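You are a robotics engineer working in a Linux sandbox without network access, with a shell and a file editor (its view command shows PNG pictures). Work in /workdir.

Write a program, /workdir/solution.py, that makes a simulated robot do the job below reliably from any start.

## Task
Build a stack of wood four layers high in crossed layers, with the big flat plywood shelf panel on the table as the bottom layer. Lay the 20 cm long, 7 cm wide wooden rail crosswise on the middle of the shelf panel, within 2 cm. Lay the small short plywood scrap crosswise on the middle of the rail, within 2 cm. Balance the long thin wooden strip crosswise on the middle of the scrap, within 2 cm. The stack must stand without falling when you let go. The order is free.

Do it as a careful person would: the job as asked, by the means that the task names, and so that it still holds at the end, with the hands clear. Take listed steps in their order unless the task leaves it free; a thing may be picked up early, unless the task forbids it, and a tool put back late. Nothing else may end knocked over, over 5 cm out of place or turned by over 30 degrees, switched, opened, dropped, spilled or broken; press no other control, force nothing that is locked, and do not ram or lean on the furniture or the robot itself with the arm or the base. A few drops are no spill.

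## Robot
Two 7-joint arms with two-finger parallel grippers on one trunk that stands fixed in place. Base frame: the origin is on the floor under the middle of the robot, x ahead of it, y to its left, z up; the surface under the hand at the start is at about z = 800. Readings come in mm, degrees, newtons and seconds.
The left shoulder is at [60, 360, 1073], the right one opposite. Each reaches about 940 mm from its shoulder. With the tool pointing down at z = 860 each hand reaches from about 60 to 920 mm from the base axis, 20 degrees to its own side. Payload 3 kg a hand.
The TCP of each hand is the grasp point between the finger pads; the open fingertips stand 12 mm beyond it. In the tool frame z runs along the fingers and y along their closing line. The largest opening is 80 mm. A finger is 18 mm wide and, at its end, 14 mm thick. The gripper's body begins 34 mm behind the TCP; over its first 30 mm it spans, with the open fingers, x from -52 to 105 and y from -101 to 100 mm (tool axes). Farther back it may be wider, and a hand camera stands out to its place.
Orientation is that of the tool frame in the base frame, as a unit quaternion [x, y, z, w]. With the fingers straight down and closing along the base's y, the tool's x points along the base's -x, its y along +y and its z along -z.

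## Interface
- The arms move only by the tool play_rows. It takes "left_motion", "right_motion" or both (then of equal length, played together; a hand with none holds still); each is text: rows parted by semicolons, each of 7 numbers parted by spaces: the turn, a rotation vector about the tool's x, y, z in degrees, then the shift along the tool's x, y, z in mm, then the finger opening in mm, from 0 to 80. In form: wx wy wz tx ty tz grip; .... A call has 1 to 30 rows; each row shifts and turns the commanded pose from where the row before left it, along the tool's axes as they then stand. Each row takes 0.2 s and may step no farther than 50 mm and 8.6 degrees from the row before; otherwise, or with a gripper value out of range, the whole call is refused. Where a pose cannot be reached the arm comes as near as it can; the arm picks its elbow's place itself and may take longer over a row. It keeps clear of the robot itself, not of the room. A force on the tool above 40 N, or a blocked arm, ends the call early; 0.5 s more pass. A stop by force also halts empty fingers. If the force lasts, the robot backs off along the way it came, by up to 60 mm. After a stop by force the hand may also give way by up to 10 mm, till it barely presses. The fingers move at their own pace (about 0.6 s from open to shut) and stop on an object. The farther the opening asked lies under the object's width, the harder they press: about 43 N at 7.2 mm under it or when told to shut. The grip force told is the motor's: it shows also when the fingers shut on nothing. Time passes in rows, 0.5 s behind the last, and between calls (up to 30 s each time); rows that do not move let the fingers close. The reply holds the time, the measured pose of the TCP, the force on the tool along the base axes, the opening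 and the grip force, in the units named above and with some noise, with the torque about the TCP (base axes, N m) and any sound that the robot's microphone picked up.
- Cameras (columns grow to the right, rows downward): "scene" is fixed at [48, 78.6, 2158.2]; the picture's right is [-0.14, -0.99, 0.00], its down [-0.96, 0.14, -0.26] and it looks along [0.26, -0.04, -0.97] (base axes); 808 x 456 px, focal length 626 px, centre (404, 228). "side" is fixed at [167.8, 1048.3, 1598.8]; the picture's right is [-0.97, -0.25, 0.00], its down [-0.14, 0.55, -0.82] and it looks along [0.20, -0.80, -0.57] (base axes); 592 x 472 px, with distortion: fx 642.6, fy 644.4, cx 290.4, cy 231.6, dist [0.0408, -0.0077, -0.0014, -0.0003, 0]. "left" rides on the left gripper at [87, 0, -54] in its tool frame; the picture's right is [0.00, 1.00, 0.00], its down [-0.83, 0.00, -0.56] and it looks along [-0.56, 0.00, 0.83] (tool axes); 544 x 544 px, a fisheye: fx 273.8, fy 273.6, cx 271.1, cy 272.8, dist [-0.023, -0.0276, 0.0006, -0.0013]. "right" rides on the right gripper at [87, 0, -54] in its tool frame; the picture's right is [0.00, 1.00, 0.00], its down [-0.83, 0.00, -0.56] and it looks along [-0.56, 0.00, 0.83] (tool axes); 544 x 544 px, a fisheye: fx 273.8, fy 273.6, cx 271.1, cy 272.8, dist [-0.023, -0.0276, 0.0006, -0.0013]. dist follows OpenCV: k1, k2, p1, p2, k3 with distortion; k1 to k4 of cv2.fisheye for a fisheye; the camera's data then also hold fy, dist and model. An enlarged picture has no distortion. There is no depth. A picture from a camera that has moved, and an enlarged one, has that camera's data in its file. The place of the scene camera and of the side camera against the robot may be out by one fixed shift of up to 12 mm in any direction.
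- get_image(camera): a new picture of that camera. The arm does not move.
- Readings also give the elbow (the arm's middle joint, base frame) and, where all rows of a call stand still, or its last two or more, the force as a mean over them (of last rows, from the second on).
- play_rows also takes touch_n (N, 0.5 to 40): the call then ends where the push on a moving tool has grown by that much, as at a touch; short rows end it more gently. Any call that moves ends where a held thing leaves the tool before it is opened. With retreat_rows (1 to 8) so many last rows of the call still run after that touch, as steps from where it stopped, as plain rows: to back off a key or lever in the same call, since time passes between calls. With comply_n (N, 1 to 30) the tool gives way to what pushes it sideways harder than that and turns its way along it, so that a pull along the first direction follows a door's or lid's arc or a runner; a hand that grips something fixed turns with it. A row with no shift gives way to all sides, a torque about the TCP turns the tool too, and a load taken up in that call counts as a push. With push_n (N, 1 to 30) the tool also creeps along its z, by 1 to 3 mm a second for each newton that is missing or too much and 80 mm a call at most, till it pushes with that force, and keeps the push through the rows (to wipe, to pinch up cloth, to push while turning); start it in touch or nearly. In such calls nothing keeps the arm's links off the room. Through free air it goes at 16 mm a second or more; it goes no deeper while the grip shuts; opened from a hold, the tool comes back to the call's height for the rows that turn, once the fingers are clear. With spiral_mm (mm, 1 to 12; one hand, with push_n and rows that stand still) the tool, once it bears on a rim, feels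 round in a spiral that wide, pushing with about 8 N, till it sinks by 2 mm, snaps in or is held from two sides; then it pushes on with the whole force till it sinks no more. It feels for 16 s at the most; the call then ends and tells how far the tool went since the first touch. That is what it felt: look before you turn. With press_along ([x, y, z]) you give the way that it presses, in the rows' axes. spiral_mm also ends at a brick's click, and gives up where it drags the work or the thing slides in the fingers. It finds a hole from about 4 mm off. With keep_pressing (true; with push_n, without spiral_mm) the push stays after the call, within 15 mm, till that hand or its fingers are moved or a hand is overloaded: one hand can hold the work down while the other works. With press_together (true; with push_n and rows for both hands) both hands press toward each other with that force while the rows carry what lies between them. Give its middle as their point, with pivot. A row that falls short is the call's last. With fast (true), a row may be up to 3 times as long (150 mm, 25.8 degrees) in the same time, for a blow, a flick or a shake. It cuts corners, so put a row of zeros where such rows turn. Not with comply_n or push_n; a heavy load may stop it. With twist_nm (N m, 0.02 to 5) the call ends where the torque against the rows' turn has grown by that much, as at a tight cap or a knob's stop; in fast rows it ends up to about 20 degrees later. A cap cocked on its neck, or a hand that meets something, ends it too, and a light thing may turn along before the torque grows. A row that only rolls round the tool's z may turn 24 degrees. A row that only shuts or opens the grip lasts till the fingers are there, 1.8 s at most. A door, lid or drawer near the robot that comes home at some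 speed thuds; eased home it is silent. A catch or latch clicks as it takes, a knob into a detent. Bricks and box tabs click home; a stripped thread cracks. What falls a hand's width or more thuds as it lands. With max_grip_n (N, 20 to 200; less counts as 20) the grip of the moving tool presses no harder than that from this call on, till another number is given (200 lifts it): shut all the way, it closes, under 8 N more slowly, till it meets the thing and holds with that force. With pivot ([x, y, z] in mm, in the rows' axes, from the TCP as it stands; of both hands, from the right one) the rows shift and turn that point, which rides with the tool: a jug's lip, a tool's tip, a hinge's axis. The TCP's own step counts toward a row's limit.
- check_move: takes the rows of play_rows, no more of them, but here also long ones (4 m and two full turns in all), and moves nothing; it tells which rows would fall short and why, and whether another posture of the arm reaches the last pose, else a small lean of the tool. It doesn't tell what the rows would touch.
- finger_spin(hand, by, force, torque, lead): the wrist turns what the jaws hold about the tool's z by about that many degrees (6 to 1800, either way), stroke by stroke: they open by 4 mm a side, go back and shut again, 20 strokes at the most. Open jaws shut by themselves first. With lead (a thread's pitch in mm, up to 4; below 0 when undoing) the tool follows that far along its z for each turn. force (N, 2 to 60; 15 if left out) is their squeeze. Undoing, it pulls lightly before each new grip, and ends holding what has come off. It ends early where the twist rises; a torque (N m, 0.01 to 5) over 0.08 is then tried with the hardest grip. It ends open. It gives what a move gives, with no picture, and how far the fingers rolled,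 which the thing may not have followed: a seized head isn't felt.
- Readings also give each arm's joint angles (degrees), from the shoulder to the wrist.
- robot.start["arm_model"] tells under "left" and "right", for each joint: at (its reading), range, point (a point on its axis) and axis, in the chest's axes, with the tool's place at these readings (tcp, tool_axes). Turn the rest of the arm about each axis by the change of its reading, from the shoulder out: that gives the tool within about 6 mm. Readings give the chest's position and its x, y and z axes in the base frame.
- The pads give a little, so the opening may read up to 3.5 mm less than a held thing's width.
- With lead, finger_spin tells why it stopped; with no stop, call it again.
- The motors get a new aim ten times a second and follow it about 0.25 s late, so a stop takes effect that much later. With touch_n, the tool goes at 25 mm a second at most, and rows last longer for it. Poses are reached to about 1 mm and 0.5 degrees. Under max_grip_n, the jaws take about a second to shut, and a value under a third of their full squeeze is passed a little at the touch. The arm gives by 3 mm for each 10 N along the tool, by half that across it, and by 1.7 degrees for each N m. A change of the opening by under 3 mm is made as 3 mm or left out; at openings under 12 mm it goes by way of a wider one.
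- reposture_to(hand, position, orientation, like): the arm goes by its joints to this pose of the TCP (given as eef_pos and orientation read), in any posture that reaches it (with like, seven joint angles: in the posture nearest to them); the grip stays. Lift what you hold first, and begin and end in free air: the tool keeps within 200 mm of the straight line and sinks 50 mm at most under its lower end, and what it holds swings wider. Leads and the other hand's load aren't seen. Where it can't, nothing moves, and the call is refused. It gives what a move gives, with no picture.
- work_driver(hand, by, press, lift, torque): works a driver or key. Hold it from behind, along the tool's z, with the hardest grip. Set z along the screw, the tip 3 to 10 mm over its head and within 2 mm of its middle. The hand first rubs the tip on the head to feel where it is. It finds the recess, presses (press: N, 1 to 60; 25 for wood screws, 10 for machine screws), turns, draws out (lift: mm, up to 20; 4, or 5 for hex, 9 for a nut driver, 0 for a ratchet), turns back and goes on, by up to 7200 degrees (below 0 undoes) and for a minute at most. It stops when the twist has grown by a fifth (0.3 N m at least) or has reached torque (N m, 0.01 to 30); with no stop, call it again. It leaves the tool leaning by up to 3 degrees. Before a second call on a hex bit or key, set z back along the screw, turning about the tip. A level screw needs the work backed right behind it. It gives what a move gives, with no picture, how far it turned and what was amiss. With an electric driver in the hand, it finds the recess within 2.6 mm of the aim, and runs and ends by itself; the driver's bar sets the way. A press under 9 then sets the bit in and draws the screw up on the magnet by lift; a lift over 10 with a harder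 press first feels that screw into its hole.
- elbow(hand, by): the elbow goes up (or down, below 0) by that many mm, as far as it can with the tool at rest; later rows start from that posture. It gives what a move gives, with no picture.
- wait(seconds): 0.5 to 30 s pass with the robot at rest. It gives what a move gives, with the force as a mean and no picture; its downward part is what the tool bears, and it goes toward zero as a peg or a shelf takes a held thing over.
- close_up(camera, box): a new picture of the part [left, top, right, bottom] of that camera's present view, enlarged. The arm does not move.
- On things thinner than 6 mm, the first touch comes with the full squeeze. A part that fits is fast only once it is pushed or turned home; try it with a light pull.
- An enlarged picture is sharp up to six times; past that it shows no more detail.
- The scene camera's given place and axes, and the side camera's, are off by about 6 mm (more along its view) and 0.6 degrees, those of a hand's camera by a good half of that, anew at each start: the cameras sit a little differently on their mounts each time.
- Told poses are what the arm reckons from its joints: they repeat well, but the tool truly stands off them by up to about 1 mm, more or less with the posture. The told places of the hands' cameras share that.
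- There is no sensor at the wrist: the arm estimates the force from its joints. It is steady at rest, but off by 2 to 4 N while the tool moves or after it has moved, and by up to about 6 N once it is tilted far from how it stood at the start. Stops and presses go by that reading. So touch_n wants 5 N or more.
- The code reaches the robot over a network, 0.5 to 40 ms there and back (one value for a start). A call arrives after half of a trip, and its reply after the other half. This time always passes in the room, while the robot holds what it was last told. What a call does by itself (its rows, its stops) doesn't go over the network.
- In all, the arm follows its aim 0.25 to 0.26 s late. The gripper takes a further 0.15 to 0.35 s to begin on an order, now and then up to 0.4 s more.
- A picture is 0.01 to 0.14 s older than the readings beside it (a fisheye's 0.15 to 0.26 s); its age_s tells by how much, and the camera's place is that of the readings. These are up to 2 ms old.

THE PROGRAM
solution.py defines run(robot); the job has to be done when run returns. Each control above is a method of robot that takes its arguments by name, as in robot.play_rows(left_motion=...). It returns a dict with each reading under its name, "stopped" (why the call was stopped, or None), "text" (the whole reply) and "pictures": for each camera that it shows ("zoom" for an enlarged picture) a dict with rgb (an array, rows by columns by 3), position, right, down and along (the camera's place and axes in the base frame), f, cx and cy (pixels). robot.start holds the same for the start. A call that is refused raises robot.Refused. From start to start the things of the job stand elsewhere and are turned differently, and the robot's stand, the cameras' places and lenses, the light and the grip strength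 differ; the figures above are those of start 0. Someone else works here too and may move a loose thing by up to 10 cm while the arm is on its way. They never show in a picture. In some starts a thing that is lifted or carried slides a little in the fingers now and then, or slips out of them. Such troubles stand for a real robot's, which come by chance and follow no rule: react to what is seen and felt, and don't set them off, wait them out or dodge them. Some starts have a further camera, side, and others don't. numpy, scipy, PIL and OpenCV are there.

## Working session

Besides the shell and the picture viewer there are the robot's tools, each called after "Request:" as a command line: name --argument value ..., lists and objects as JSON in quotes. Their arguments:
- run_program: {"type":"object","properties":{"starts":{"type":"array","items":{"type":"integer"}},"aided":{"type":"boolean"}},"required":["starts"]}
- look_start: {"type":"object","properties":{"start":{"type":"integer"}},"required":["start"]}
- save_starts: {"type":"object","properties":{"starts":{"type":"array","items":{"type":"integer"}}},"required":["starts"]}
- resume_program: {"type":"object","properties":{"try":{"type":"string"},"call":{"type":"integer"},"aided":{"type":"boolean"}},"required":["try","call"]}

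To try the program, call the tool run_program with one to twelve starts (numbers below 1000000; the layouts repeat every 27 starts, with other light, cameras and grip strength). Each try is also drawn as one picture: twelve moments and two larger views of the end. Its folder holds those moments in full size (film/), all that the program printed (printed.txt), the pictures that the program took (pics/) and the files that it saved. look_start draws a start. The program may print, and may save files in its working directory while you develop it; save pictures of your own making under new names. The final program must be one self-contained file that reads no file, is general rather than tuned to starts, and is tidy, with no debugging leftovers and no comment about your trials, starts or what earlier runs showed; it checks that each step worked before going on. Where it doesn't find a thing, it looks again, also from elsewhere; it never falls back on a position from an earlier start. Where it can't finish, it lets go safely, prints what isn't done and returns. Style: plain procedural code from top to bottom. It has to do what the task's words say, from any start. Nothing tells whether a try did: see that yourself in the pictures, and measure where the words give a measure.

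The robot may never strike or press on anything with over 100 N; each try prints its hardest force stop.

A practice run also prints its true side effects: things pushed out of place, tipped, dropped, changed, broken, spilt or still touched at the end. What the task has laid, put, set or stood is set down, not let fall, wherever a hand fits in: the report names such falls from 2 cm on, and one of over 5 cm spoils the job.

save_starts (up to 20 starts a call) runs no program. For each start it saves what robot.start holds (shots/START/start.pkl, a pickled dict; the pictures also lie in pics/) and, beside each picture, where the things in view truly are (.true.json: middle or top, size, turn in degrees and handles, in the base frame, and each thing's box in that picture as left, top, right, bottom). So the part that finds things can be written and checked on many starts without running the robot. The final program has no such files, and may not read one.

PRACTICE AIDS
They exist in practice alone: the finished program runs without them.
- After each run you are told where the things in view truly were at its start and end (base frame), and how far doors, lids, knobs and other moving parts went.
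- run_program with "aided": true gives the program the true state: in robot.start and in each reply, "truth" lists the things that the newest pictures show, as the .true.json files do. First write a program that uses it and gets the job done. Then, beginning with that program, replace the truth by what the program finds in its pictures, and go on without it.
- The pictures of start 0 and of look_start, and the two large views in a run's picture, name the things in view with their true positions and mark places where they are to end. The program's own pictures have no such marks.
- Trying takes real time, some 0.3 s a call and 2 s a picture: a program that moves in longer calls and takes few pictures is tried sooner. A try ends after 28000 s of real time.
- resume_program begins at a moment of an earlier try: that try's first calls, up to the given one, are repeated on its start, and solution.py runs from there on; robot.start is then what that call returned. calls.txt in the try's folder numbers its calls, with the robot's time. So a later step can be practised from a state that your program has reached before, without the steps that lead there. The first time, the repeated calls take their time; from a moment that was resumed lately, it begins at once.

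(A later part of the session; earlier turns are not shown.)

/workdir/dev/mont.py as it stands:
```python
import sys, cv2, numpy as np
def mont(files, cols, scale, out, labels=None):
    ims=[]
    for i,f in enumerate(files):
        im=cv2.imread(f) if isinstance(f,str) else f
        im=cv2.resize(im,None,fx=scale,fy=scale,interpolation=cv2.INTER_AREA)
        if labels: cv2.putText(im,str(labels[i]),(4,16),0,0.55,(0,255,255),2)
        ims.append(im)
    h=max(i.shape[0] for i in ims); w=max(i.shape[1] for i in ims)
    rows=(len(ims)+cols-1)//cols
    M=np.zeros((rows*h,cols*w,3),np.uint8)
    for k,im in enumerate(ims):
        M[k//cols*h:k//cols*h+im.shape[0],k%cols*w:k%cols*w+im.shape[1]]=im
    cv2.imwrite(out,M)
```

View /workdir/dev/m1.png

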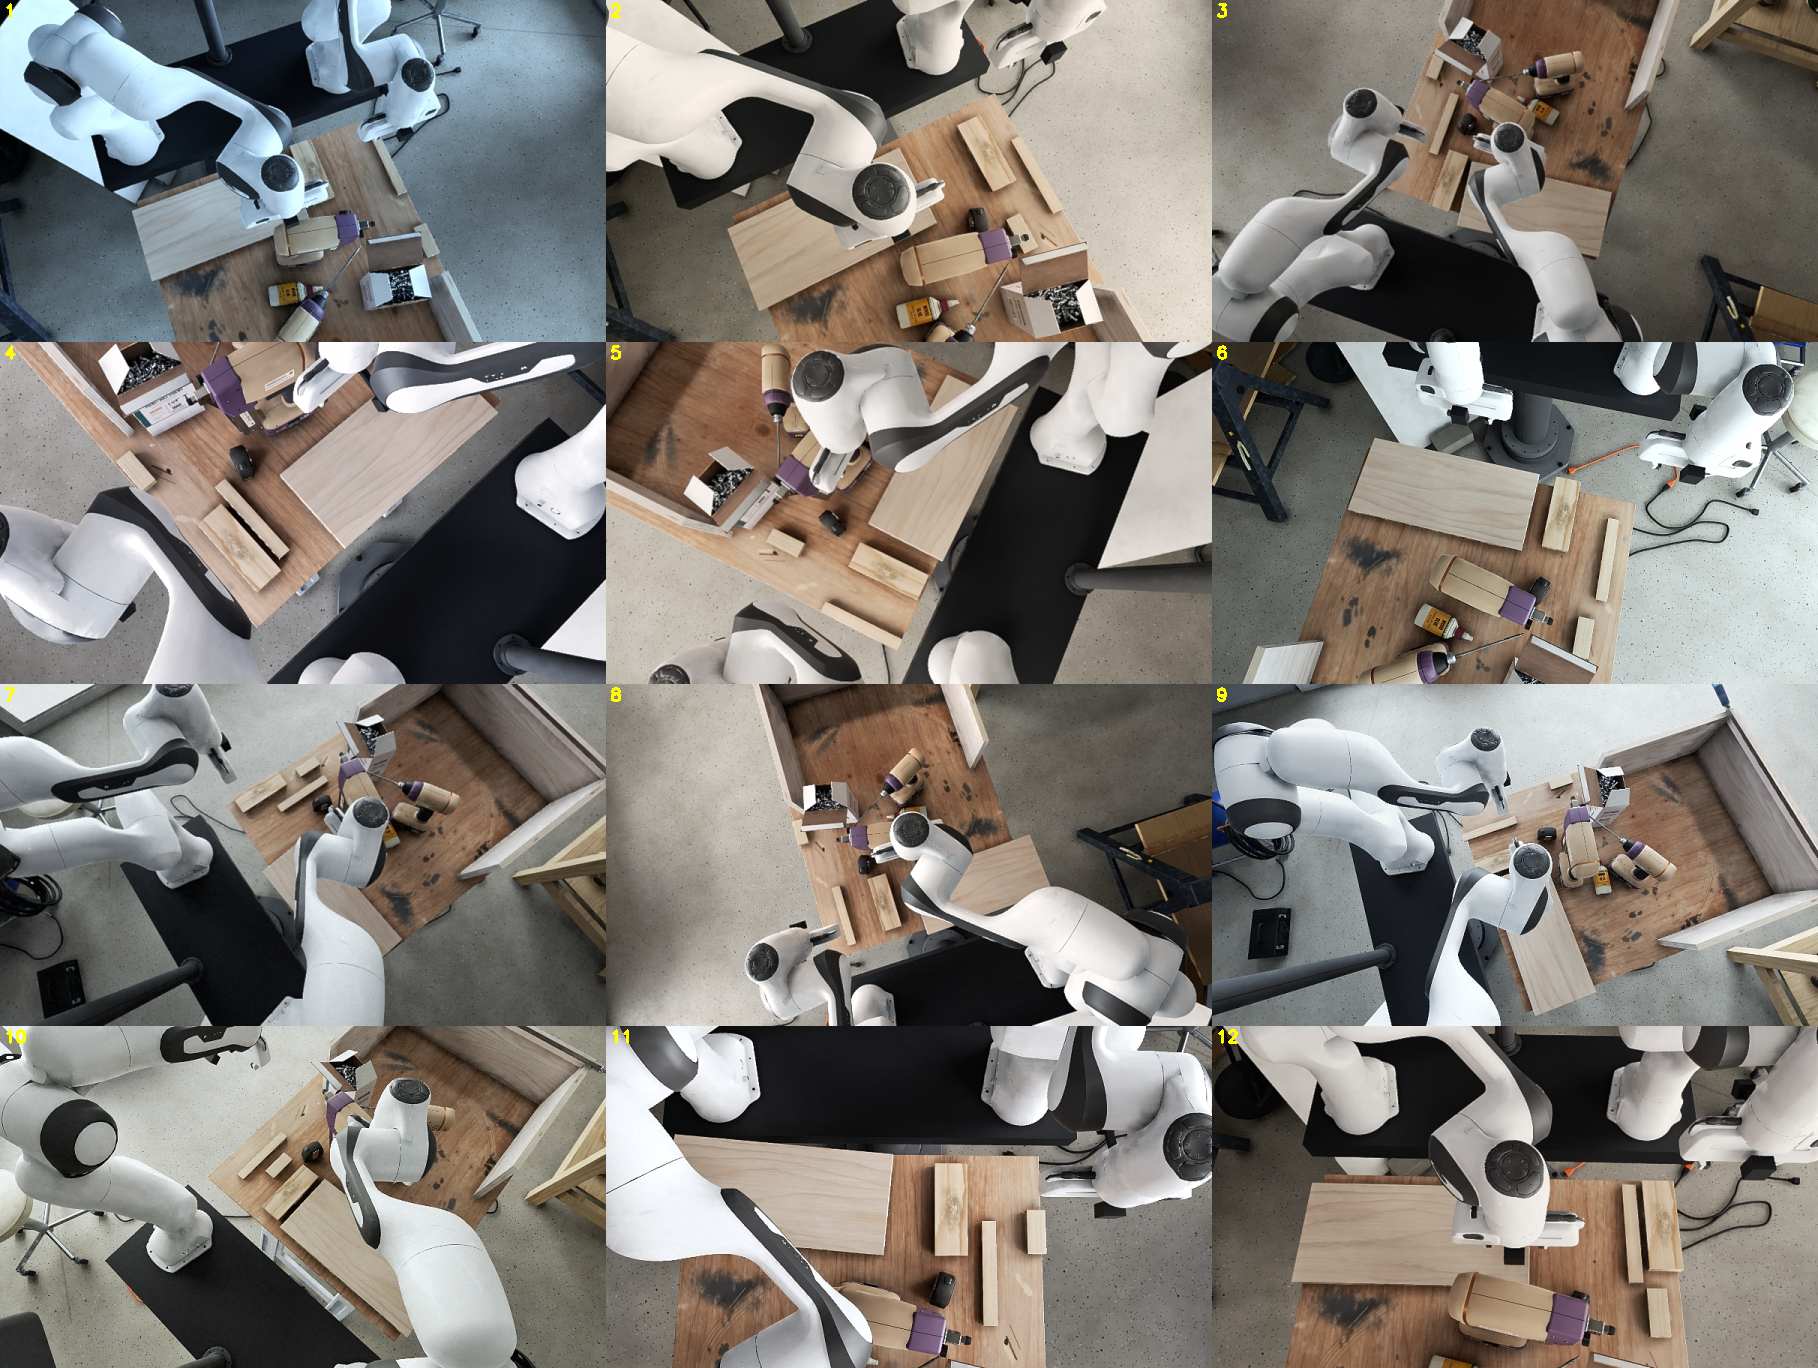

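```bash
cd /workdir; cat > dev/lay.py <<'E'
import pickle, json, glob, sys, os
import numpy as np, cv2
N=['plywood shelf panel','fir rail','plywood scrap','fir trim strip','brad nailer','tape measure','screw carton']
def truth(s):
    th={}
    for f in glob.glob(f'/workdir/shots/{s}/pics/*.true.json'):
        for t in json.load(open(f))['things']: th[t['name']]=t
    return th
def rect(t):
    a=np.radians(t['yaw']); u=np.array([np.cos(a),np.sin(a)]); v=np.array([-u[1],u[0]])
    c=np.array(t['centre'][:2]); L,W=t['size'][:2]
    return np.array([c+i*u*L/2+j*v*W/2 for i,j in((1,1),(1,-1),(-1,-1),(-1,1))])
if __name__=='__main__':
    from mont import mont
    ims=[]
    for s in range(27):
        th=truth(s); off=np.array(th['brad nailer']['centre'][:2])-[556,60]
        im=np.full((640,620,3),255,np.uint8)
        P=lambda p:np.stack([440-(p[:,1]-off[1]),820-(p[:,0]-off[0])],1).astype(np.int32)
        th['tape measure']=dict(centre=[515+off[0],165+off[1]],yaw=160,size=[72,32]); th['screw carton']=dict(centre=[738+off[0],199+off[1]],yaw=77,size=[137,86])
        for n,c in zip(N,[(150,200,230),(0,120,255),(0,180,0),(255,0,0),(120,120,120),(0,0,0),(200,200,200)]):
            cv2.fillPoly(im,[P(rect(th[n]))],c)
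        cv2.putText(im,f'{s} off {off[0]:.0f},{off[1]:.0f}',(250,40),0,1.2,(0,0,0),3)
        cv2.rectangle(im,(0,0),(619,639),(0,0,0),3)
        ims.append(im)
    mont(ims,7,0.36,'/workdir/dev/m1.png')
E
cd dev; python3 lay.py; cd ..
cat > solution.py <<'E'
import numpy as np, pickle, time
from scipy.spatial.transform import Rotation as Rot
DOWN=np.diag([-1.,1,-1])
def ori(yaw,pitch=0):
    return Rot.from_euler('z',yaw,degrees=True).as_matrix()@DOWN@Rot.from_euler('y',pitch,degrees=True).as_matrix()
S={}
def pose(h):
    return np.array(S['r'][h+'_eef_pos']),Rot.from_quat(S['r'][h+'_orientation']).as_matrix()
def move(robot,h,p1,R1,grip,**kw):
    p,R=pose(h); p1=np.array(p1,float)
    w=Rot.from_matrix(R.T@R1).as_rotvec()
    n=int(max(1,np.ceil(np.linalg.norm(p1-p)/40),np.ceil(np.degrees(np.linalg.norm(w))/8)))
    rows=[]
    for i in range(n):
        t=R.T@(p1-p)/n
        rows.append(' '.join('%.3f'%x for x in [*np.degrees(w/n),*t,grip]))
        R=R@Rot.from_rotvec(w/n).as_matrix()
    t0=time.time()
    S['r']=r=robot.play_rows(**{h+'_motion':';'.join(rows)},**kw)
    p,R=pose(h)
    print(h,'to',p1,'err',(p-p1).round(1),np.degrees(Rot.from_matrix(R.T@R1).as_rotvec()).round(2),r['stopped'],list(r['pictures']),r['time'],round(time.time()-t0,2),r[h+'_joint angles'])
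    return r
def run(robot):
    S['r']=robot.start; out={}
    for h in ('left','right'):
        p,R=pose(h); r=move(robot,h,[p[0],p[1],1230],R,80)
    print(r['text'])
    move(robot,'right',[350,-500,1230],ori(0),80)
    move(robot,'left',[450,250,1230],ori(0,-20),80)
    t0=time.time(); r=robot.get_image(camera='left'); print(time.time()-t0, r['text'], list(r)); out['a']=r
    t0=time.time(); r=robot.close_up(camera='left',box=[122,60,422,360]); print(time.time()-t0,r['text'],{k:(v if k!='rgb' else v.shape) for k,v in r['pictures']['zoom'].items()}); out['b']=r
    out['c']=robot.get_image(camera='scene')
    out['d']=r=robot.close_up(camera='scene',box=[200,50,600,350]); print({k:(v if k!='rgb' else v.shape) for k,v in r['pictures']['zoom'].items()})
    move(robot,'left',[450,400,1230],ori(0,0),80)
    move(robot,'left',[450,400,900],ori(0,0),80)
    out['e']=robot.get_image(camera='left')
    out['f']=robot.get_image(camera='side')
    move(robot,'left',[450,400,900],ori(0,0),40)
    out['g']=robot.get_image(camera='left')
    move(robot,'left',[450,400,900],ori(0,0),80)
    out['h']=robot.close_up(camera='left',box=[60,300,200,440])
    print(robot.check_move(left_motion='0 0 0 -500 0 0 80')['text'])
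    pickle.dump(out,open('out.pkl','wb'))
E
```

```text
(no output)
```

View /workdir/dev/m1.png

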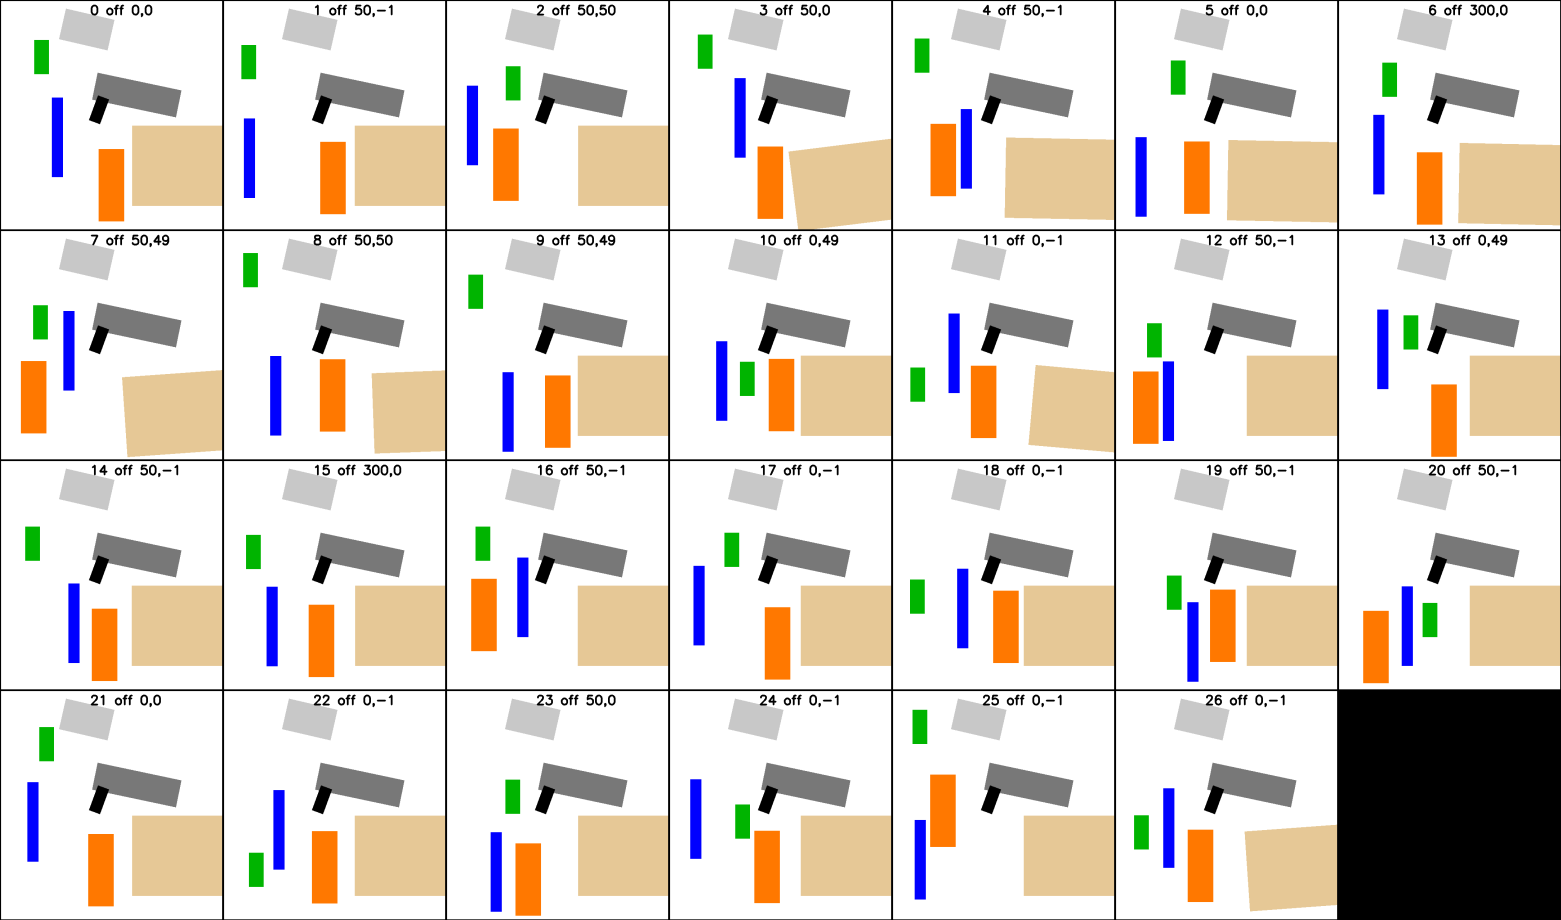

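Request:
run_program --starts '[0]' --aided true

```text
start 0: the program ran to its end; ended at 15 s after 17 calls; force stops 0; side effects: none; picture: runs/003_start0/film.png
truly, at the start (base frame, mm): fir rail middle [306.0, 131.0, 809.0], turned -180.0 degrees; plywood shelf panel middle [360.0, -170.0, 809.0], turned 90.0 degrees; plywood scrap middle [662.0, 325.0, 809.0], turned -180.0 degrees; fir trim strip middle [439.0, 281.0, 806.0], turned -180.0 degrees; brad nailer middle [556.0, 60.0, 966.0], turned 78.0 degrees; beige brad nailer trigger middle [550.0, 32.0, 960.0], slid to -0.0 (shut 0.0, open 7.0); beige impact driver square bit middle [677.0, 42.0, 1008.0], turned to 0.0 degrees (shut 0.0, open 360.0); pack two left latch middle [506.0, 17.0, 824.0], turned to -0.0 degrees (shut 0.0, open 8.0); beige brad nailer safety tip middle [582.0, 182.0, 1058.0], slid to -0.0 (shut 0.0, open 7.0); screw carton lid middle [656.0, 217.0, 1035.0], turned to 147.1 degrees (shut 0.0, open 175.0); battery pack middle [545.0, 9.0, 821.0], turned 78.0 degrees; beige brad nailer depth dial middle [597.0, 149.0, 1068.0], turned to 90.0 degrees (shut 0.0, open 180.0); beige impact driver direction switch middle [733.0, -61.0, 971.0], slid to 4.0 (shut -4.0, open 4.0); beige impact driver trigger middle [736.0, -56.0, 949.0], slid to -0.0 (shut 0.0, open 7.0); impact driver middle [738.0, -61.0, 942.0], turned 121.0 degrees; glue bottle middle [645.0, -55.0, 817.0], turned -12.0 degrees
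truly, at the end (base frame, mm): fir rail middle [306.0, 131.0, 809.0], turned -180.0 degrees; plywood shelf panel middle [360.0, -170.0, 809.0], turned 90.0 degrees; plywood scrap middle [662.0, 325.0, 809.0], turned -180.0 degrees; fir trim strip middle [439.0, 281.0, 806.0], turned -180.0 degrees; tape measure middle [515.0, 165.0, 833.0], turned 160.0 degrees; beige brad nailer safety tip middle [582.0, 182.0, 1058.0], slid to -0.0 (shut 0.0, open 7.0); screw carton lid middle [656.0, 217.0, 1035.0], turned to 147.1 degrees (shut 0.0, open 175.0); beige brad nailer depth dial middle [597.0, 149.0, 1068.0], turned to 90.0 degrees (shut 0.0, open 180.0); screw carton middle [738.0, 199.0, 903.0], turned 78.0 degrees; screw carton second flap middle [749.0, 244.0, 1023.0], turned to 36.0 degrees (shut 0.0, open 170.0); brad nailer middle [556.0, 60.0, 966.0], turned 78.0 degrees; pack two left latch middle [506.0, 17.0, 824.0], turned to -0.0 degrees (shut 0.0, open 8.0); screw carton first flap middle [728.0, 148.0, 1030.0], turned to 55.0 degrees (shut 0.0, open 170.0); battery pack middle [545.0, 9.0, 821.0], turned 78.0 degrees; beige impact driver square bit middle [677.0, 42.0, 1008.0], turned to 0.0 degrees (shut 0.0, open 360.0)
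truly, parts that move: beige brad nailer trigger slides from 0 (shut) to 7 (open) mm: -0 at the start, -0 to -0 on the way, -0 at the end; beige impact driver square bit turns from 0 (shut) to 360 (open) degrees: 0 at the start, 0 to 0 on the way, 0 at the end; pack two left latch turns from 0 (shut) to 8 (open) degrees: -0 at the start, -0 to -0 on the way, -0 at the end; beige brad nailer safety tip slides from 0 (shut) to 7 (open) mm: -0 at the start, -0 to -0 on the way, -0 at the end; screw carton lid turns from 0 (shut) to 175 (open) degrees: 147.1 at the start, 147.1 to 147.1 on the way, 147.1 at the end; beige brad nailer depth dial turns from 0 (shut) to 180 (open) degrees: 90 at the start, 90 to 90 on the way, 90 at the end; beige impact driver direction switch slides from -4 (shut) to 4 (open) mm: 4 at the start, 4 to 4 on the way, 4 at the end; beige impact driver trigger slides from 0 (shut) to 7 (open) mm: -0 at the start, -0 to -0 on the way, -0 at the end
, -19.6, 1.9, 116.1, 0.6, 83.5, -7.0]
right to [ 479.5  -76.  1230. ] err [-0.5 -0.7  0.7] [-0.    0.11 -0.  ] None [] 3.4 1.23 [27.9, -10.0, 5.6, 106.3, 0.9, 83.5, 33.3]
time: 3.4
left_eef_pos: [507.9, 410.0, 1229.7]
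left_orientation: [0.001, 1.0, 0.0, 0.0]
left_wrist_force: [-0.3, -1.9, -0.1]
left_moment: [0.27, 0.1, -0.08]
left_finger_gap: 80.1
left_gripper_force: 0.0
left_joint angles: [-8.7, -19.6, 1.9, 116.1, 0.6, 83.5, -7.0]
left_elbow: [32.0, 352.9, 1398.1]
right_eef_pos: [479.0, -76.7, 1230.7]
right_orientation: [-0.001, 1.0, 0.0, 0.001]
right_wrist_force: [0.9, -1.2, 0.4]
right_moment: [0.09, 0.1, 0.03]
right_finger_gap: 80.1
right_gripper_force: 0.1
right_joint angles: [27.9, -10.0, 5.6, 106.3, 0.9, 83.5, 33.3]
right_elbow: [79.1, -341.2, 1398.1]
right joints allow a turn about the tool's z of: [80.0, -240.0]
chest position: [-0.2, -0.1, 1073.0]
chest axes: [[1.0, 0.0, 0.0001], [0.0, 1.0, 0.0], [-0.0001, 0.0, 1.0]]
right to [ 350. -500. 1230.] err [-0.4 -0.3 -0.6] [0.23 0.   0.11] None [] 6.3 1.62 [12.4, -48.2, -24.3, 132.7, -17.7, 92.8, -5.3]
left to [ 450.  250. 1230.] err [ 0.3 -0.4 -0.2] [0.15 0.15 0.21] None [] 7.8 1.66 [-1.6, -41.2, 14.9, 137.7, 6.4, 62.8, 9.7]
1.4401075839996338 taken ['stopped', 'text', 'taken', 'truth', 'pictures']
1.2509453296661377 1.10 times; it has an f, cx and cy of its own {'position': array([ 351.1,  249.1, 1250.5]), 'right': array([-3.3e-03,  1.0e+00,  5.0e-04]), 'down': array([0.5838, 0.0015, 0.8119]), 'along': array([ 0.8119,  0.003 , -0.5838]), 'f': 301.0, 'cx': 269.3, 'cy': 408.8, 'age_s': 0.256, 'rgb': (544, 544, 3)}
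{'position': array([  48. ,   78.6, 2158.2]), 'right': array([-0.1407, -0.9901,  0.    ]), 'down': array([-0.9565,  0.1359, -0.2582]), 'along': array([ 0.2557, -0.0363, -0.9661]), 'f': 952.2, 'cx': 410.1, 'cy': 270.6, 'age_s': 0.067, 'rgb': (456, 808, 3)}
left to [ 450.  400. 1230.] err [ 0.6 -0.5  0.3] [-0.23 -0.11 -0.46] None [] 9.9 1.23 [-6.5, -29.7, 0.5, 124.6, 0.4, 85.2, -6.6]
left to [450. 400. 900.] err [-0.6  2.2  0.5] [0.23 0.11 0.  ] None [] 13.0 1.72 [-6.4, -7.9, 0.3, 157.6, -0.3, 30.1, -5.9]
left to [450. 400. 900.] err [ 0.8 -0.7 -0.6] [0.23 0.11 0.  ] None [] 14.2 0.87 [-6.3, -7.6, 0.5, 157.5, -0.2, 30.0, -5.5]
left to [450. 400. 900.] err [-0.2  0.6  0.4] [-0.23 -0.46  0.  ] None [] 15.4 0.62 [-6.2, -7.6, 0.3, 157.1, 0.4, 31.0, -6.3]
left hand would fall short: row 1 (row 1: the arm is stretched; short by 85.0 mm and 0.0 degrees; no clear posture reaches the last pose from here)
```

```bash
cd /workdir; ls runs/003_start0 runs/003_start0/pics; cat runs/003_start0/calls.txt | cut -c1-150 | head -20; python3 -c "
import sys,glob; sys.path.insert(0,'dev')
from mont import mont
F=sorted(glob.glob('runs/003_start0/pics/*.png'))[4:]; print(F); mont(F,3,0.8,'dev/m1.png',[f[-14:] for f in F])
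"
```

```text
runs/003_start0:
calls.txt
film
film.png
out.pkl
pics
printed.txt
solution.py

runs/003_start0/pics:
000_left.json
000_left.png
000_right.json
000_right.png
000_scene.json
000_scene.png
000_side.json
000_side.png
006_left.json
006_left.png
007_zoom.json
007_zoom.png
008_scene.json
008_scene.png
009_zoom.json
009_zoom.png
013_left.json
013_left.png
014_side.json
014_side.png
016_left.json
016_left.png
018_zoom.json
018_zoom.png
1 1.8 s play_rows
2 3.4 s play_rows
3 6.3 s play_rows
4 7.8 s play_rows
5 7.8 s get_image
6 7.8 s close_up
7 7.8 s get_image
8 7.9 s close_up
9 9.9 s play_rows
10 13.0 s play_rows
11 13.0 s get_image
12 13.0 s get_image
13 14.2 s play_rows
14 14.2 s get_image
15 15.4 s play_rows
16 15.4 s close_up
17 15.4 s check_move
['runs/003_start0/pics/006_left.png', 'runs/003_start0/pics/007_zoom.png', 'runs/003_start0/pics/008_scene.png', 'runs/003_start0/pics/009_zoom.png', 'runs/003_start0/pics/013_left.png', 'runs/003_start0/pics/014_side.png', 'runs/003_start0/pics/016_left.png', 'runs/003_start0/pics/018_zoom.png']
```

View /workdir/dev/m1.png

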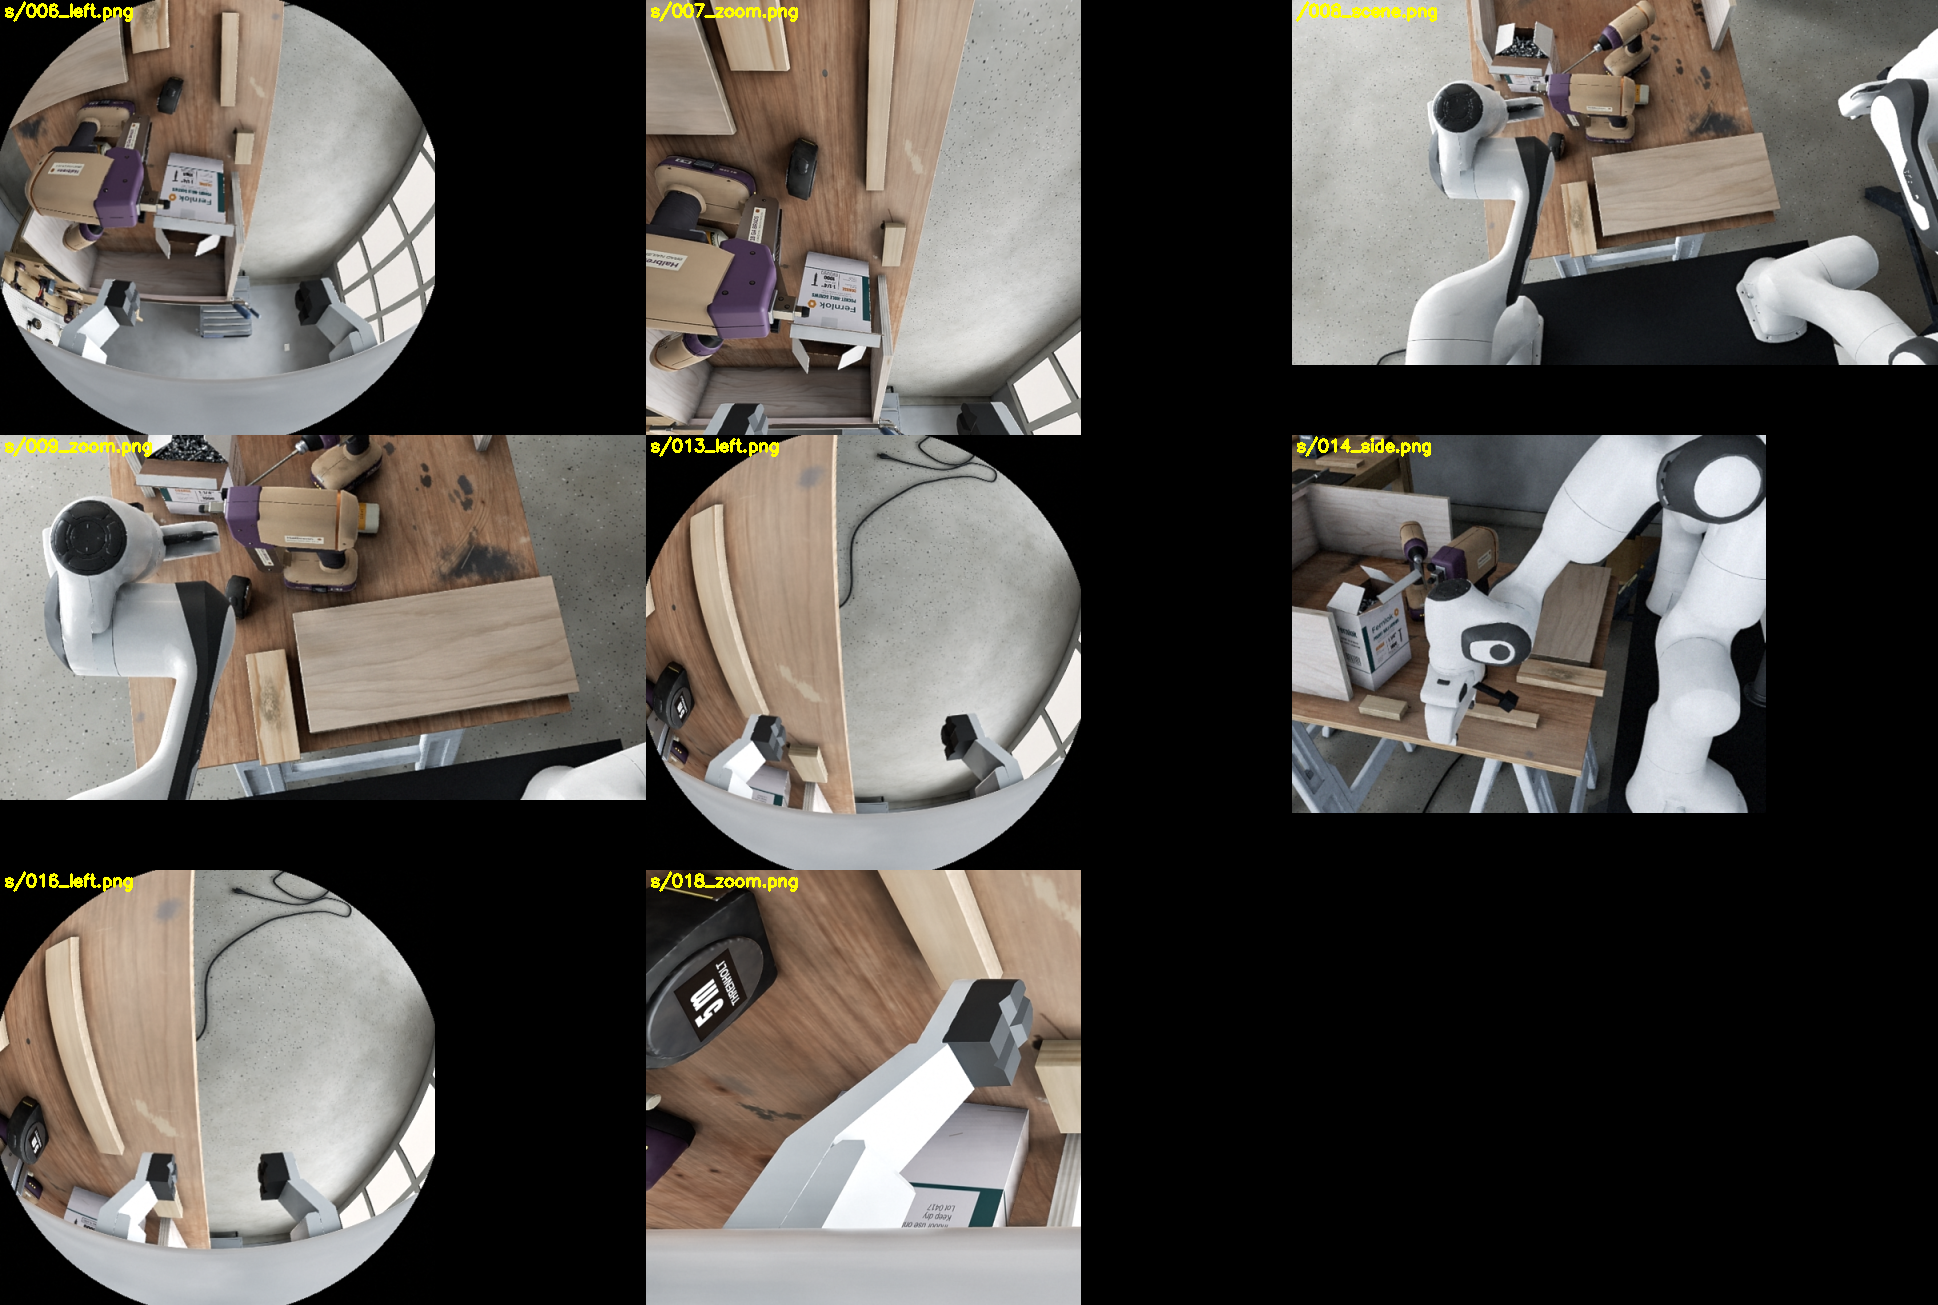

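```bash
cd /workdir; python3 - <<'E'
src=open('solution.py').read()
head=src[:src.index('def run(robot)')]
head=head.replace("r[h+'_joint angles'])","r[h+'_wrist_force'],r[h+'_finger_gap'])").replace(",list(r['pictures'])","")
open('dev/head0.py','w').write(head)
open('solution.py','w').write(head+'''
def tr(robot,name):
    r=robot.get_image(camera='left')
    T=r['truth']; T=T['things'] if isinstance(T,dict) else T
    for t in T:
        if t['name']==name: print('   TRUE',name,t['centre'],t['yaw'],t['tilt']); return t
def run(robot):
    S['r']=robot.start
    for h in ('left','right'):
        p,R=pose(h); r=move(robot,h,[p[0],p[1],1230],R,80)
    move(robot,'right',[350,-500,1230],ori(0),80)
    move(robot,'left',[340,123,1230],ori(0),0)
    move(robot,'left',[340,123,850],ori(0),0)
    tr(robot,'fir rail')
    r=move(robot,'left',[340,123,820],ori(0),0,touch_n=6); print(r['text'][:200])
    p,R=pose('left')
    r=move(robot,'left',p+[0,25,0],R,0,push_n=8); print(r['text'][:200])
    p,R=pose('left')
    move(robot,'left',p+[0,0,30],R,0)
    tr(robot,'fir rail')
    move(robot,'left',[420,369,870],ori(60,-20),0)
    tr(robot,'plywood scrap')
    r=move(robot,'left',[420,369,820],ori(60,-20),0,touch_n=6)
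    p,R=pose('left')
    r=move(robot,'left',p+[-40,-20,0],R,0,push_n=8,press_along=list(R.T@[0,0,-1.]))
    p,R=pose('left')
    r=move(robot,'left',p+[-60,-30,0],R,0)
    p,R=pose('left')
    move(robot,'left',p+[0,0,40],R,0)
    tr(robot,'plywood scrap')
    move(robot,'left',[357,148,870],ori(0),80)
    t=tr(robot,'fir rail'); c=t['centre']
    move(robot,'left',[c[0],c[1],845],ori(0),80)
    move(robot,'left',[c[0],c[1],800],ori(0),80,touch_n=6)
    p,R=pose('left')
    move(robot,'left',p+[0,0,4],R,80)
    p,R=pose('left')
    r=move(robot,'left',p,R,0); print(r['left_gripper_force'])
    move(robot,'left',p+[0,0,50],R,0)
    tr(robot,'fir rail')
    move(robot,'left',[360,-170,860],R,0)
    tr(robot,'fir rail')
    r=move(robot,'left',[360,-170,820],R,0,touch_n=6); print(r['text'])
    p,R=pose('left')
    r=move(robot,'left',p,R,80)
    move(robot,'left',p+[0,0,100],R,80)
    tr(robot,'fir rail')
''')
E
```

```text
(no output)
```

Request:
run_program --starts '[18]' --aided true

```text
start 18: the program ran to its end; ended at 39 s after 31 calls; force stops 2, the hardest at 40 N; side effects: none; picture: runs/004_start18/film.png
truly, at the start (base frame, mm): fir rail middle [357.0, 123.0, 809.0], turned -180.0 degrees; plywood shelf panel middle [360.0, -170.0, 809.0], turned 90.0 degrees; plywood scrap middle [441.0, 369.0, 809.0], turned 180.0 degrees; fir trim strip middle [408.0, 243.0, 806.0], turned 180.0 degrees; brad nailer middle [556.0, 59.0, 966.0], turned 78.0 degrees; beige brad nailer trigger middle [550.0, 31.0, 960.0], slid to -0.0 (shut 0.0, open 7.0); beige impact driver square bit middle [677.0, 42.0, 1008.0], turned to 0.0 degrees (shut 0.0, open 360.0); beige brad nailer safety tip middle [582.0, 182.0, 1058.0], slid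 to -0.0 (shut 0.0, open 7.0); pack two left latch middle [506.0, 17.0, 824.0], turned to -0.0 degrees (shut 0.0, open 8.0); battery pack middle [545.0, 9.0, 821.0], turned 78.0 degrees; beige impact driver direction switch middle [733.0, -61.0, 971.0], slid to 4.0 (shut -4.0, open 4.0); beige impact driver trigger middle [735.0, -57.0, 949.0], slid to -0.0 (shut 0.0, open 7.0); impact driver middle [738.0, -61.0, 942.0], turned 120.0 degrees; screw carton lid middle [656.0, 217.0, 1035.0], turned to 147.1 degrees (shut 0.0, open 175.0); screw carton first flap middle [728.0, 147.0, 1030.0], turned to 55.0 degrees (shut 0.0, open 170.0); tape measure middle [515.0, 165.0, 833.0], turned 160.0 degrees
truly, at the end (base frame, mm): fir rail middle [357.0, 123.0, 809.0], turned 180.0 degrees; plywood shelf panel middle [360.0, -170.0, 809.0], turned 90.0 degrees; plywood scrap middle [361.0, 325.0, 809.0], turned 177.0 degrees; fir trim strip middle [408.0, 243.0, 806.0], turned 180.0 degrees; pack two left latch middle [506.0, 17.0, 824.0], turned to -0.0 degrees (shut 0.0, open 8.0); battery pack middle [545.0, 9.0, 821.0], turned 78.0 degrees; brad nailer middle [556.0, 59.0, 966.0], turned 78.0 degrees; glue bottle middle [645.0, -56.0, 817.0], turned -12.0 degrees; glue bottle cap middle [659.0, 10.0, 817.0], turned -12.0 degrees; pack one left latch middle [710.0, -91.0, 824.0], turned to -0.0 degrees (shut 0.0, open 8.0); tape measure middle [515.0, 165.0, 833.0], turned 160.0 degrees; beige impact driver square bit middle [677.0, 42.0, 1008.0], turned to 0.0 degrees (shut 0.0, open 360.0); beige impact driver direction switch middle [733.0, -61.0, 971.0], slid to 4.0 (shut -4.0, open 4.0); beige impact driver trigger middle [735.0, -57.0, 949.0], slid to -0.0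 (shut 0.0, open 7.0); impact driver middle [738.0, -61.0, 942.0], turned 120.0 degrees; battery pack middle [744.0, -71.0, 821.0], turned 120.0 degrees
truly, parts that move: beige brad nailer trigger slides from 0 (shut) to 7 (open) mm: -0 at the start, -0 to -0 on the way, -0 at the end; beige impact driver square bit turns from 0 (shut) to 360 (open) degrees: 0 at the start, 0 to 0 on the way, 0 at the end; beige brad nailer safety tip slides from 0 (shut) to 7 (open) mm: -0 at the start, -0 to -0 on the way, -0 at the end; pack two left latch turns from 0 (shut) to 8 (open) degrees: -0 at the start, -0 to -0 on the way, -0 at the end; beige impact driver direction switch slides from -4 (shut) to 4 (open) mm: 4 at the start, 4 to 4 on the way, 4 at the end; beige impact driver trigger slides from 0 (shut) to 7 (open) mm: -0 at the start, -0 to -0 on the way, -0 at the end; screw carton lid turns from 0 (shut) to 175 (open) degrees: 147.1 at the start, 147.1 to 147.1 on the way, 147.1 at the end; screw carton first flap turns from 0 (shut) to 170 (open) degrees: 55 at the start, 55 to 55 on the way, 55 at the end
.7 -0.9] [ 0.34  0.34 -0.23] None 26.7 1.82 [1.1, 1.6, -0.3] 80.0
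   TRUE fir rail [357.0, 123.0, 809.0] 180.0 0
left to [357. 123. 845.] err [-0.2 -0.2 -0.2] [-0.34 -0.34  0.34] None 27.5 0.58 [-0.4, 2.1, 3.2] 80.0
left to [357. 123. 800.] err [-0.7 -0.4 30.1] [ 0.   -0.46 -0.23] stopped in row 1 (left hand): the force on the tool changed by as much as was asked; the commanded pose now lies on the row's line, as far along as the tool got 29.0 1.07 [0.2, 1.9, 3.3] 80.0
left to [356.3 122.6 834.1] err [0.8 0.7 0.1] [ 0.11 -0.    0.12] None 29.7 0.44 [0.5, -0.2, 2.4] 80.0
left to [357.1 123.3 834.2] err [-0.2 -0.2 -0.1] [-0.34  0.12 -0.12] None 31.3 1.45 [1.4, 1.0, 2.5] 0.0
22.3
left to [357.1 123.3 884.2] err [ 0.7 -0.1  0.2] [0.11 0.23 0.46] None 32.2 0.73 [1.1, 1.1, -0.8] 0.0
   TRUE fir rail [357.0, 123.0, 809.0] 180.0 0
left to [ 360. -170.  860.] err [-2.2 -0.1 -0.4] [ 0.46 -0.34 -0.34] None 34.4 1.53 [-1.1, 3.7, 1.5] 0.0
   TRUE fir rail [357.0, 123.0, 809.0] 180.0 0
left to [ 360. -170.  820.] err [ 0.1 -0.5 10.3] [-0.34  0.23 -0.23] stopped in row 1 (left hand): the force on the tool changed by as much as was asked; the commanded pose now lies on the row's line, as far along as the tool got 36.5 1.49 [-0.3, -0.5, 2.4] 0.0
time: 36.5
left_eef_pos: [360.1, -170.5, 830.3]
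left_orientation: [0.003, 1.0, -0.002, -0.002]
left_wrist_force: [-0.3, -0.5, 2.4]
left_moment: [-0.03, 0.09, 0.02]
left_finger_gap: 0.0
left_gripper_force: 22.5
left_joint angles: [-58.3, -67.6, 108.6, 108.5, 73.2, 66.4, 20.2]
left_elbow: [-33.1, 62.1, 1169.0]
right_eef_pos: [350.7, -499.1, 1230.2]
right_orientation: [-0.001, 1.0, 0.0, 0.001]
right_wrist_force: [-0.4, -1.1, -0.4]
right_moment: [0.01, 0.09, 0.26]
right_finger_gap: 80.0
right_gripper_force: 0.0
right_joint angles: [15.4, -49.1, -25.7, 132.5, -19.2, 93.4, -3.3]
right_elbow: [-113.9, -445.0, 1335.9]
left joints allow a turn about the tool's z of: [260.0, -100.0]
chest position: [0.1, -0.0, 1073.1]
chest axes: [[1.0, 0.0, -0.0001], [0.0, 1.0, 0.0], [0.0001, 0.0, 1.0]]
stops so far: 2, the hardest at 40 N
stopped in row 1 (left hand): the force on the tool changed by as much as was asked; the commanded pose now lies on the row's line, as far along as the tool got
left to [ 360.1 -170.5  830.3] err [-0.1 -0.1  0. ] [-0.    0.12  0.46] None 37.9 1.52 [0.7, 0.9, 1.7] 80.0
left to [ 360.1 -170.5  930.3] err [ 0.1 -0.1 -0.4] [ 0.12  0.11 -0.11] None 39.0 0.88 [2.6, 0.5, -0.6] 80.0
   TRUE fir rail [357.0, 123.0, 809.0] 180.0 0
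```

```bash
cd /workdir; cat runs/*_start18/printed.txt | cut -c1-220 | grep -v '^right_\|^chest'
```

```text
left to [ 380.1  367.2 1230. ] err [-0.2  0.2  0.2] [0.   0.23 0.11] None 1.6 0.98 [-0.1, 0.1, 2.3] 80.0
right to [ 484.9  -15.5 1230. ] err [-0.4 -0.5  0.5] [-0.    0.11 -0.  ] None 2.9 0.66 [-0.9, 0.6, -0.6] 80.0
right to [ 350. -500. 1230.] err [0.6 0.6 0. ] [0.   0.11 0.11] None 6.8 2.02 [-1.1, -1.0, -0.1] 80.0
left to [ 340.  123. 1230.] err [ 0.  -0.4 -0.1] [-0.11  0.11 -0.11] None 8.9 1.95 [2.0, 2.2, 0.9] 0.0
left to [340. 123. 850.] err [-0.3  1.2  0.7] [0.34 0.   0.34] None 11.5 1.78 [0.7, 1.5, 1.6] 0.0
   TRUE fir rail [357.0, 123.0, 809.0] -180.0 0
left to [340. 123. 820.] err [ 0.3 -0.3 11.4] [ 0.    0.11 -0.23] stopped in row 1 (left hand): the force on the tool passed its limit at 40 N (the readings are from after the stop); the commanded pose is now the measure
time: 13.2
left_eef_pos: [340.3, 122.7, 831.4]
left_orientation: [0.002, 1.0, 0.0, 0.001]
left_wrist_force: [3.1, -0.8, 0.1]
left_moment: [-0.06, 0.26, 0.04]
left_finger_gap: 10.1
left_gripper_force: 
left to [340.3 147.7 831.4] err [  0.3 -14.6   0. ] [0.   0.   0.11] stopped in row 1 (left hand): the force on the tool passed its limit at 40 N (the readings are from after the stop); the commanded pose is now the meas
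time: 14.1
left_eef_pos: [340.6, 133.1, 831.4]
left_orientation: [0.001, 1.0, 0.0, 0.001]
left_wrist_force: [1.2, 0.0, 1.7]
left_moment: [-0.23, 0.23, 0.07]
left_finger_gap: 0.0
left_gripper_force: 0.
left to [340.6 133.1 861.4] err [-0.1 -0.3 -0.5] [-0.11  0.11  0.  ] None 14.9 0.57 [0.8, 2.3, 0.6] 0.0
   TRUE fir rail [357.0, 123.0, 809.0] 180.0 0
left to [420. 369. 870.] err [ 1.7 -0.1  1.1] [-0.02 -0.04 -0.36] None 17.1 1.4 [1.4, 2.3, -0.5] 0.0
   TRUE plywood scrap [441.0, 369.0, 809.0] 180.0 0
left to [420. 369. 820.] err [ 0.6 -0.2 12.5] [-0.34  0.31 -0.25] stopped in row 2 (left hand): the force on the tool changed by as much as was asked; the commanded pose now lies on the row's line, as far along as the to
left to [380.6 348.8 832.5] err [1.7 0.1 0.1] [ 0.3  -0.14  0.47] None 20.6 1.52 [2.4, 2.9, 10.8] 0.0
left to [322.3 318.9 832.6] err [-0.3  0.4  0. ] [-0.23  0.15 -0.06] None 23.8 2.85 [4.6, 2.5, 9.1] 0.0
left to [322.  319.3 872.6] err [ -0.3   0.1 -40.1] [ 0.27 -0.24 -0.05] None 24.5 0.73 [1.2, 1.4, 3.4] 0.0
   TRUE plywood scrap [361.0, 325.0, 809.0] 177.0 0
left to [357. 148. 870.] err [ 0.  -0.7 -0.9] [ 0.34  0.34 -0.23] None 26.7 1.82 [1.1, 1.6, -0.3] 80.0
   TRUE fir rail [357.0, 123.0, 809.0] 180.0 0
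left to [357. 123. 845.] err [-0.2 -0.2 -0.2] [-0.34 -0.34  0.34] None 27.5 0.58 [-0.4, 2.1, 3.2] 80.0
left to [357. 123. 800.] err [-0.7 -0.4 30.1] [ 0.   -0.46 -0.23] stopped in row 1 (left hand): the force on the tool changed by as much as was asked; the commanded pose now lies on the row's line, as far along as the to
left to [356.3 122.6 834.1] err [0.8 0.7 0.1] [ 0.11 -0.    0.12] None 29.7 0.44 [0.5, -0.2, 2.4] 80.0
left to [357.1 123.3 834.2] err [-0.2 -0.2 -0.1] [-0.34  0.12 -0.12] None 31.3 1.45 [1.4, 1.0, 2.5] 0.0
22.3
left to [357.1 123.3 884.2] err [ 0.7 -0.1  0.2] [0.11 0.23 0.46] None 32.2 0.73 [1.1, 1.1, -0.8] 0.0
   TRUE fir rail [357.0, 123.0, 809.0] 180.0 0
left to [ 360. -170.  860.] err [-2.2 -0.1 -0.4] [ 0.46 -0.34 -0.34] None 34.4 1.53 [-1.1, 3.7, 1.5] 0.0
   TRUE fir rail [357.0, 123.0, 809.0] 180.0 0
left to [ 360. -170.  820.] err [ 0.1 -0.5 10.3] [-0.34  0.23 -0.23] stopped in row 1 (left hand): the force on the tool changed by as much as was asked; the commanded pose now lies on the row's line, as far along as the
time: 36.5
left_eef_pos: [360.1, -170.5, 830.3]
left_orientation: [0.003, 1.0, -0.002, -0.002]
left_wrist_force: [-0.3, -0.5, 2.4]
left_moment: [-0.03, 0.09, 0.02]
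left_finger_gap: 0.0
left_gripper_force: 22.5
left_joint angles: [-58.3, -67.6, 108.6, 108.5, 73.2, 66.4, 20.2]
left_elbow: [-33.1, 62.1, 1169.0]
left joints allow a turn about the tool's z of: [260.0, -100.0]
stops so far: 2, the hardest at 40 N
stopped in row 1 (left hand): the force on the tool changed by as much as was asked; the commanded pose now lies on the row's line, as far along as the tool got
left to [ 360.1 -170.5  830.3] err [-0.1 -0.1  0. ] [-0.    0.12  0.46] None 37.9 1.52 [0.7, 0.9, 1.7] 80.0
left to [ 360.1 -170.5  930.3] err [ 0.1 -0.1 -0.4] [ 0.12  0.11 -0.11] None 39.0 0.88 [2.6, 0.5, -0.6] 80.0
   TRUE fir rail [357.0, 123.0, 809.0] 180.0 0
```

```bash
cd /workdir; ls runs/004_start18/film; grep -n "passed its limit" runs/004_start18/printed.txt | cut -c1-420 | sed -n '1p;3p'; python3 -c "
import cv2; print(cv2.imread('runs/004_start18/film.png').shape)"
```

```text
00_0s.png
01_7s.png
02_7s.png
03_13s.png
04_20s.png
05_20s.png
06_25s.png
07_25s.png
08_30s.png
09_37s.png
10_37s.png
11_39s.png
7:left to [340. 123. 820.] err [ 0.3 -0.3 11.4] [ 0.    0.11 -0.23] stopped in row 1 (left hand): the force on the tool passed its limit at 40 N (the readings are from after the stop); the commanded pose is now the measured one 13.2 1.14 [3.1, -0.8, 0.1] 10.1
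(1000, 1280, 3)
```

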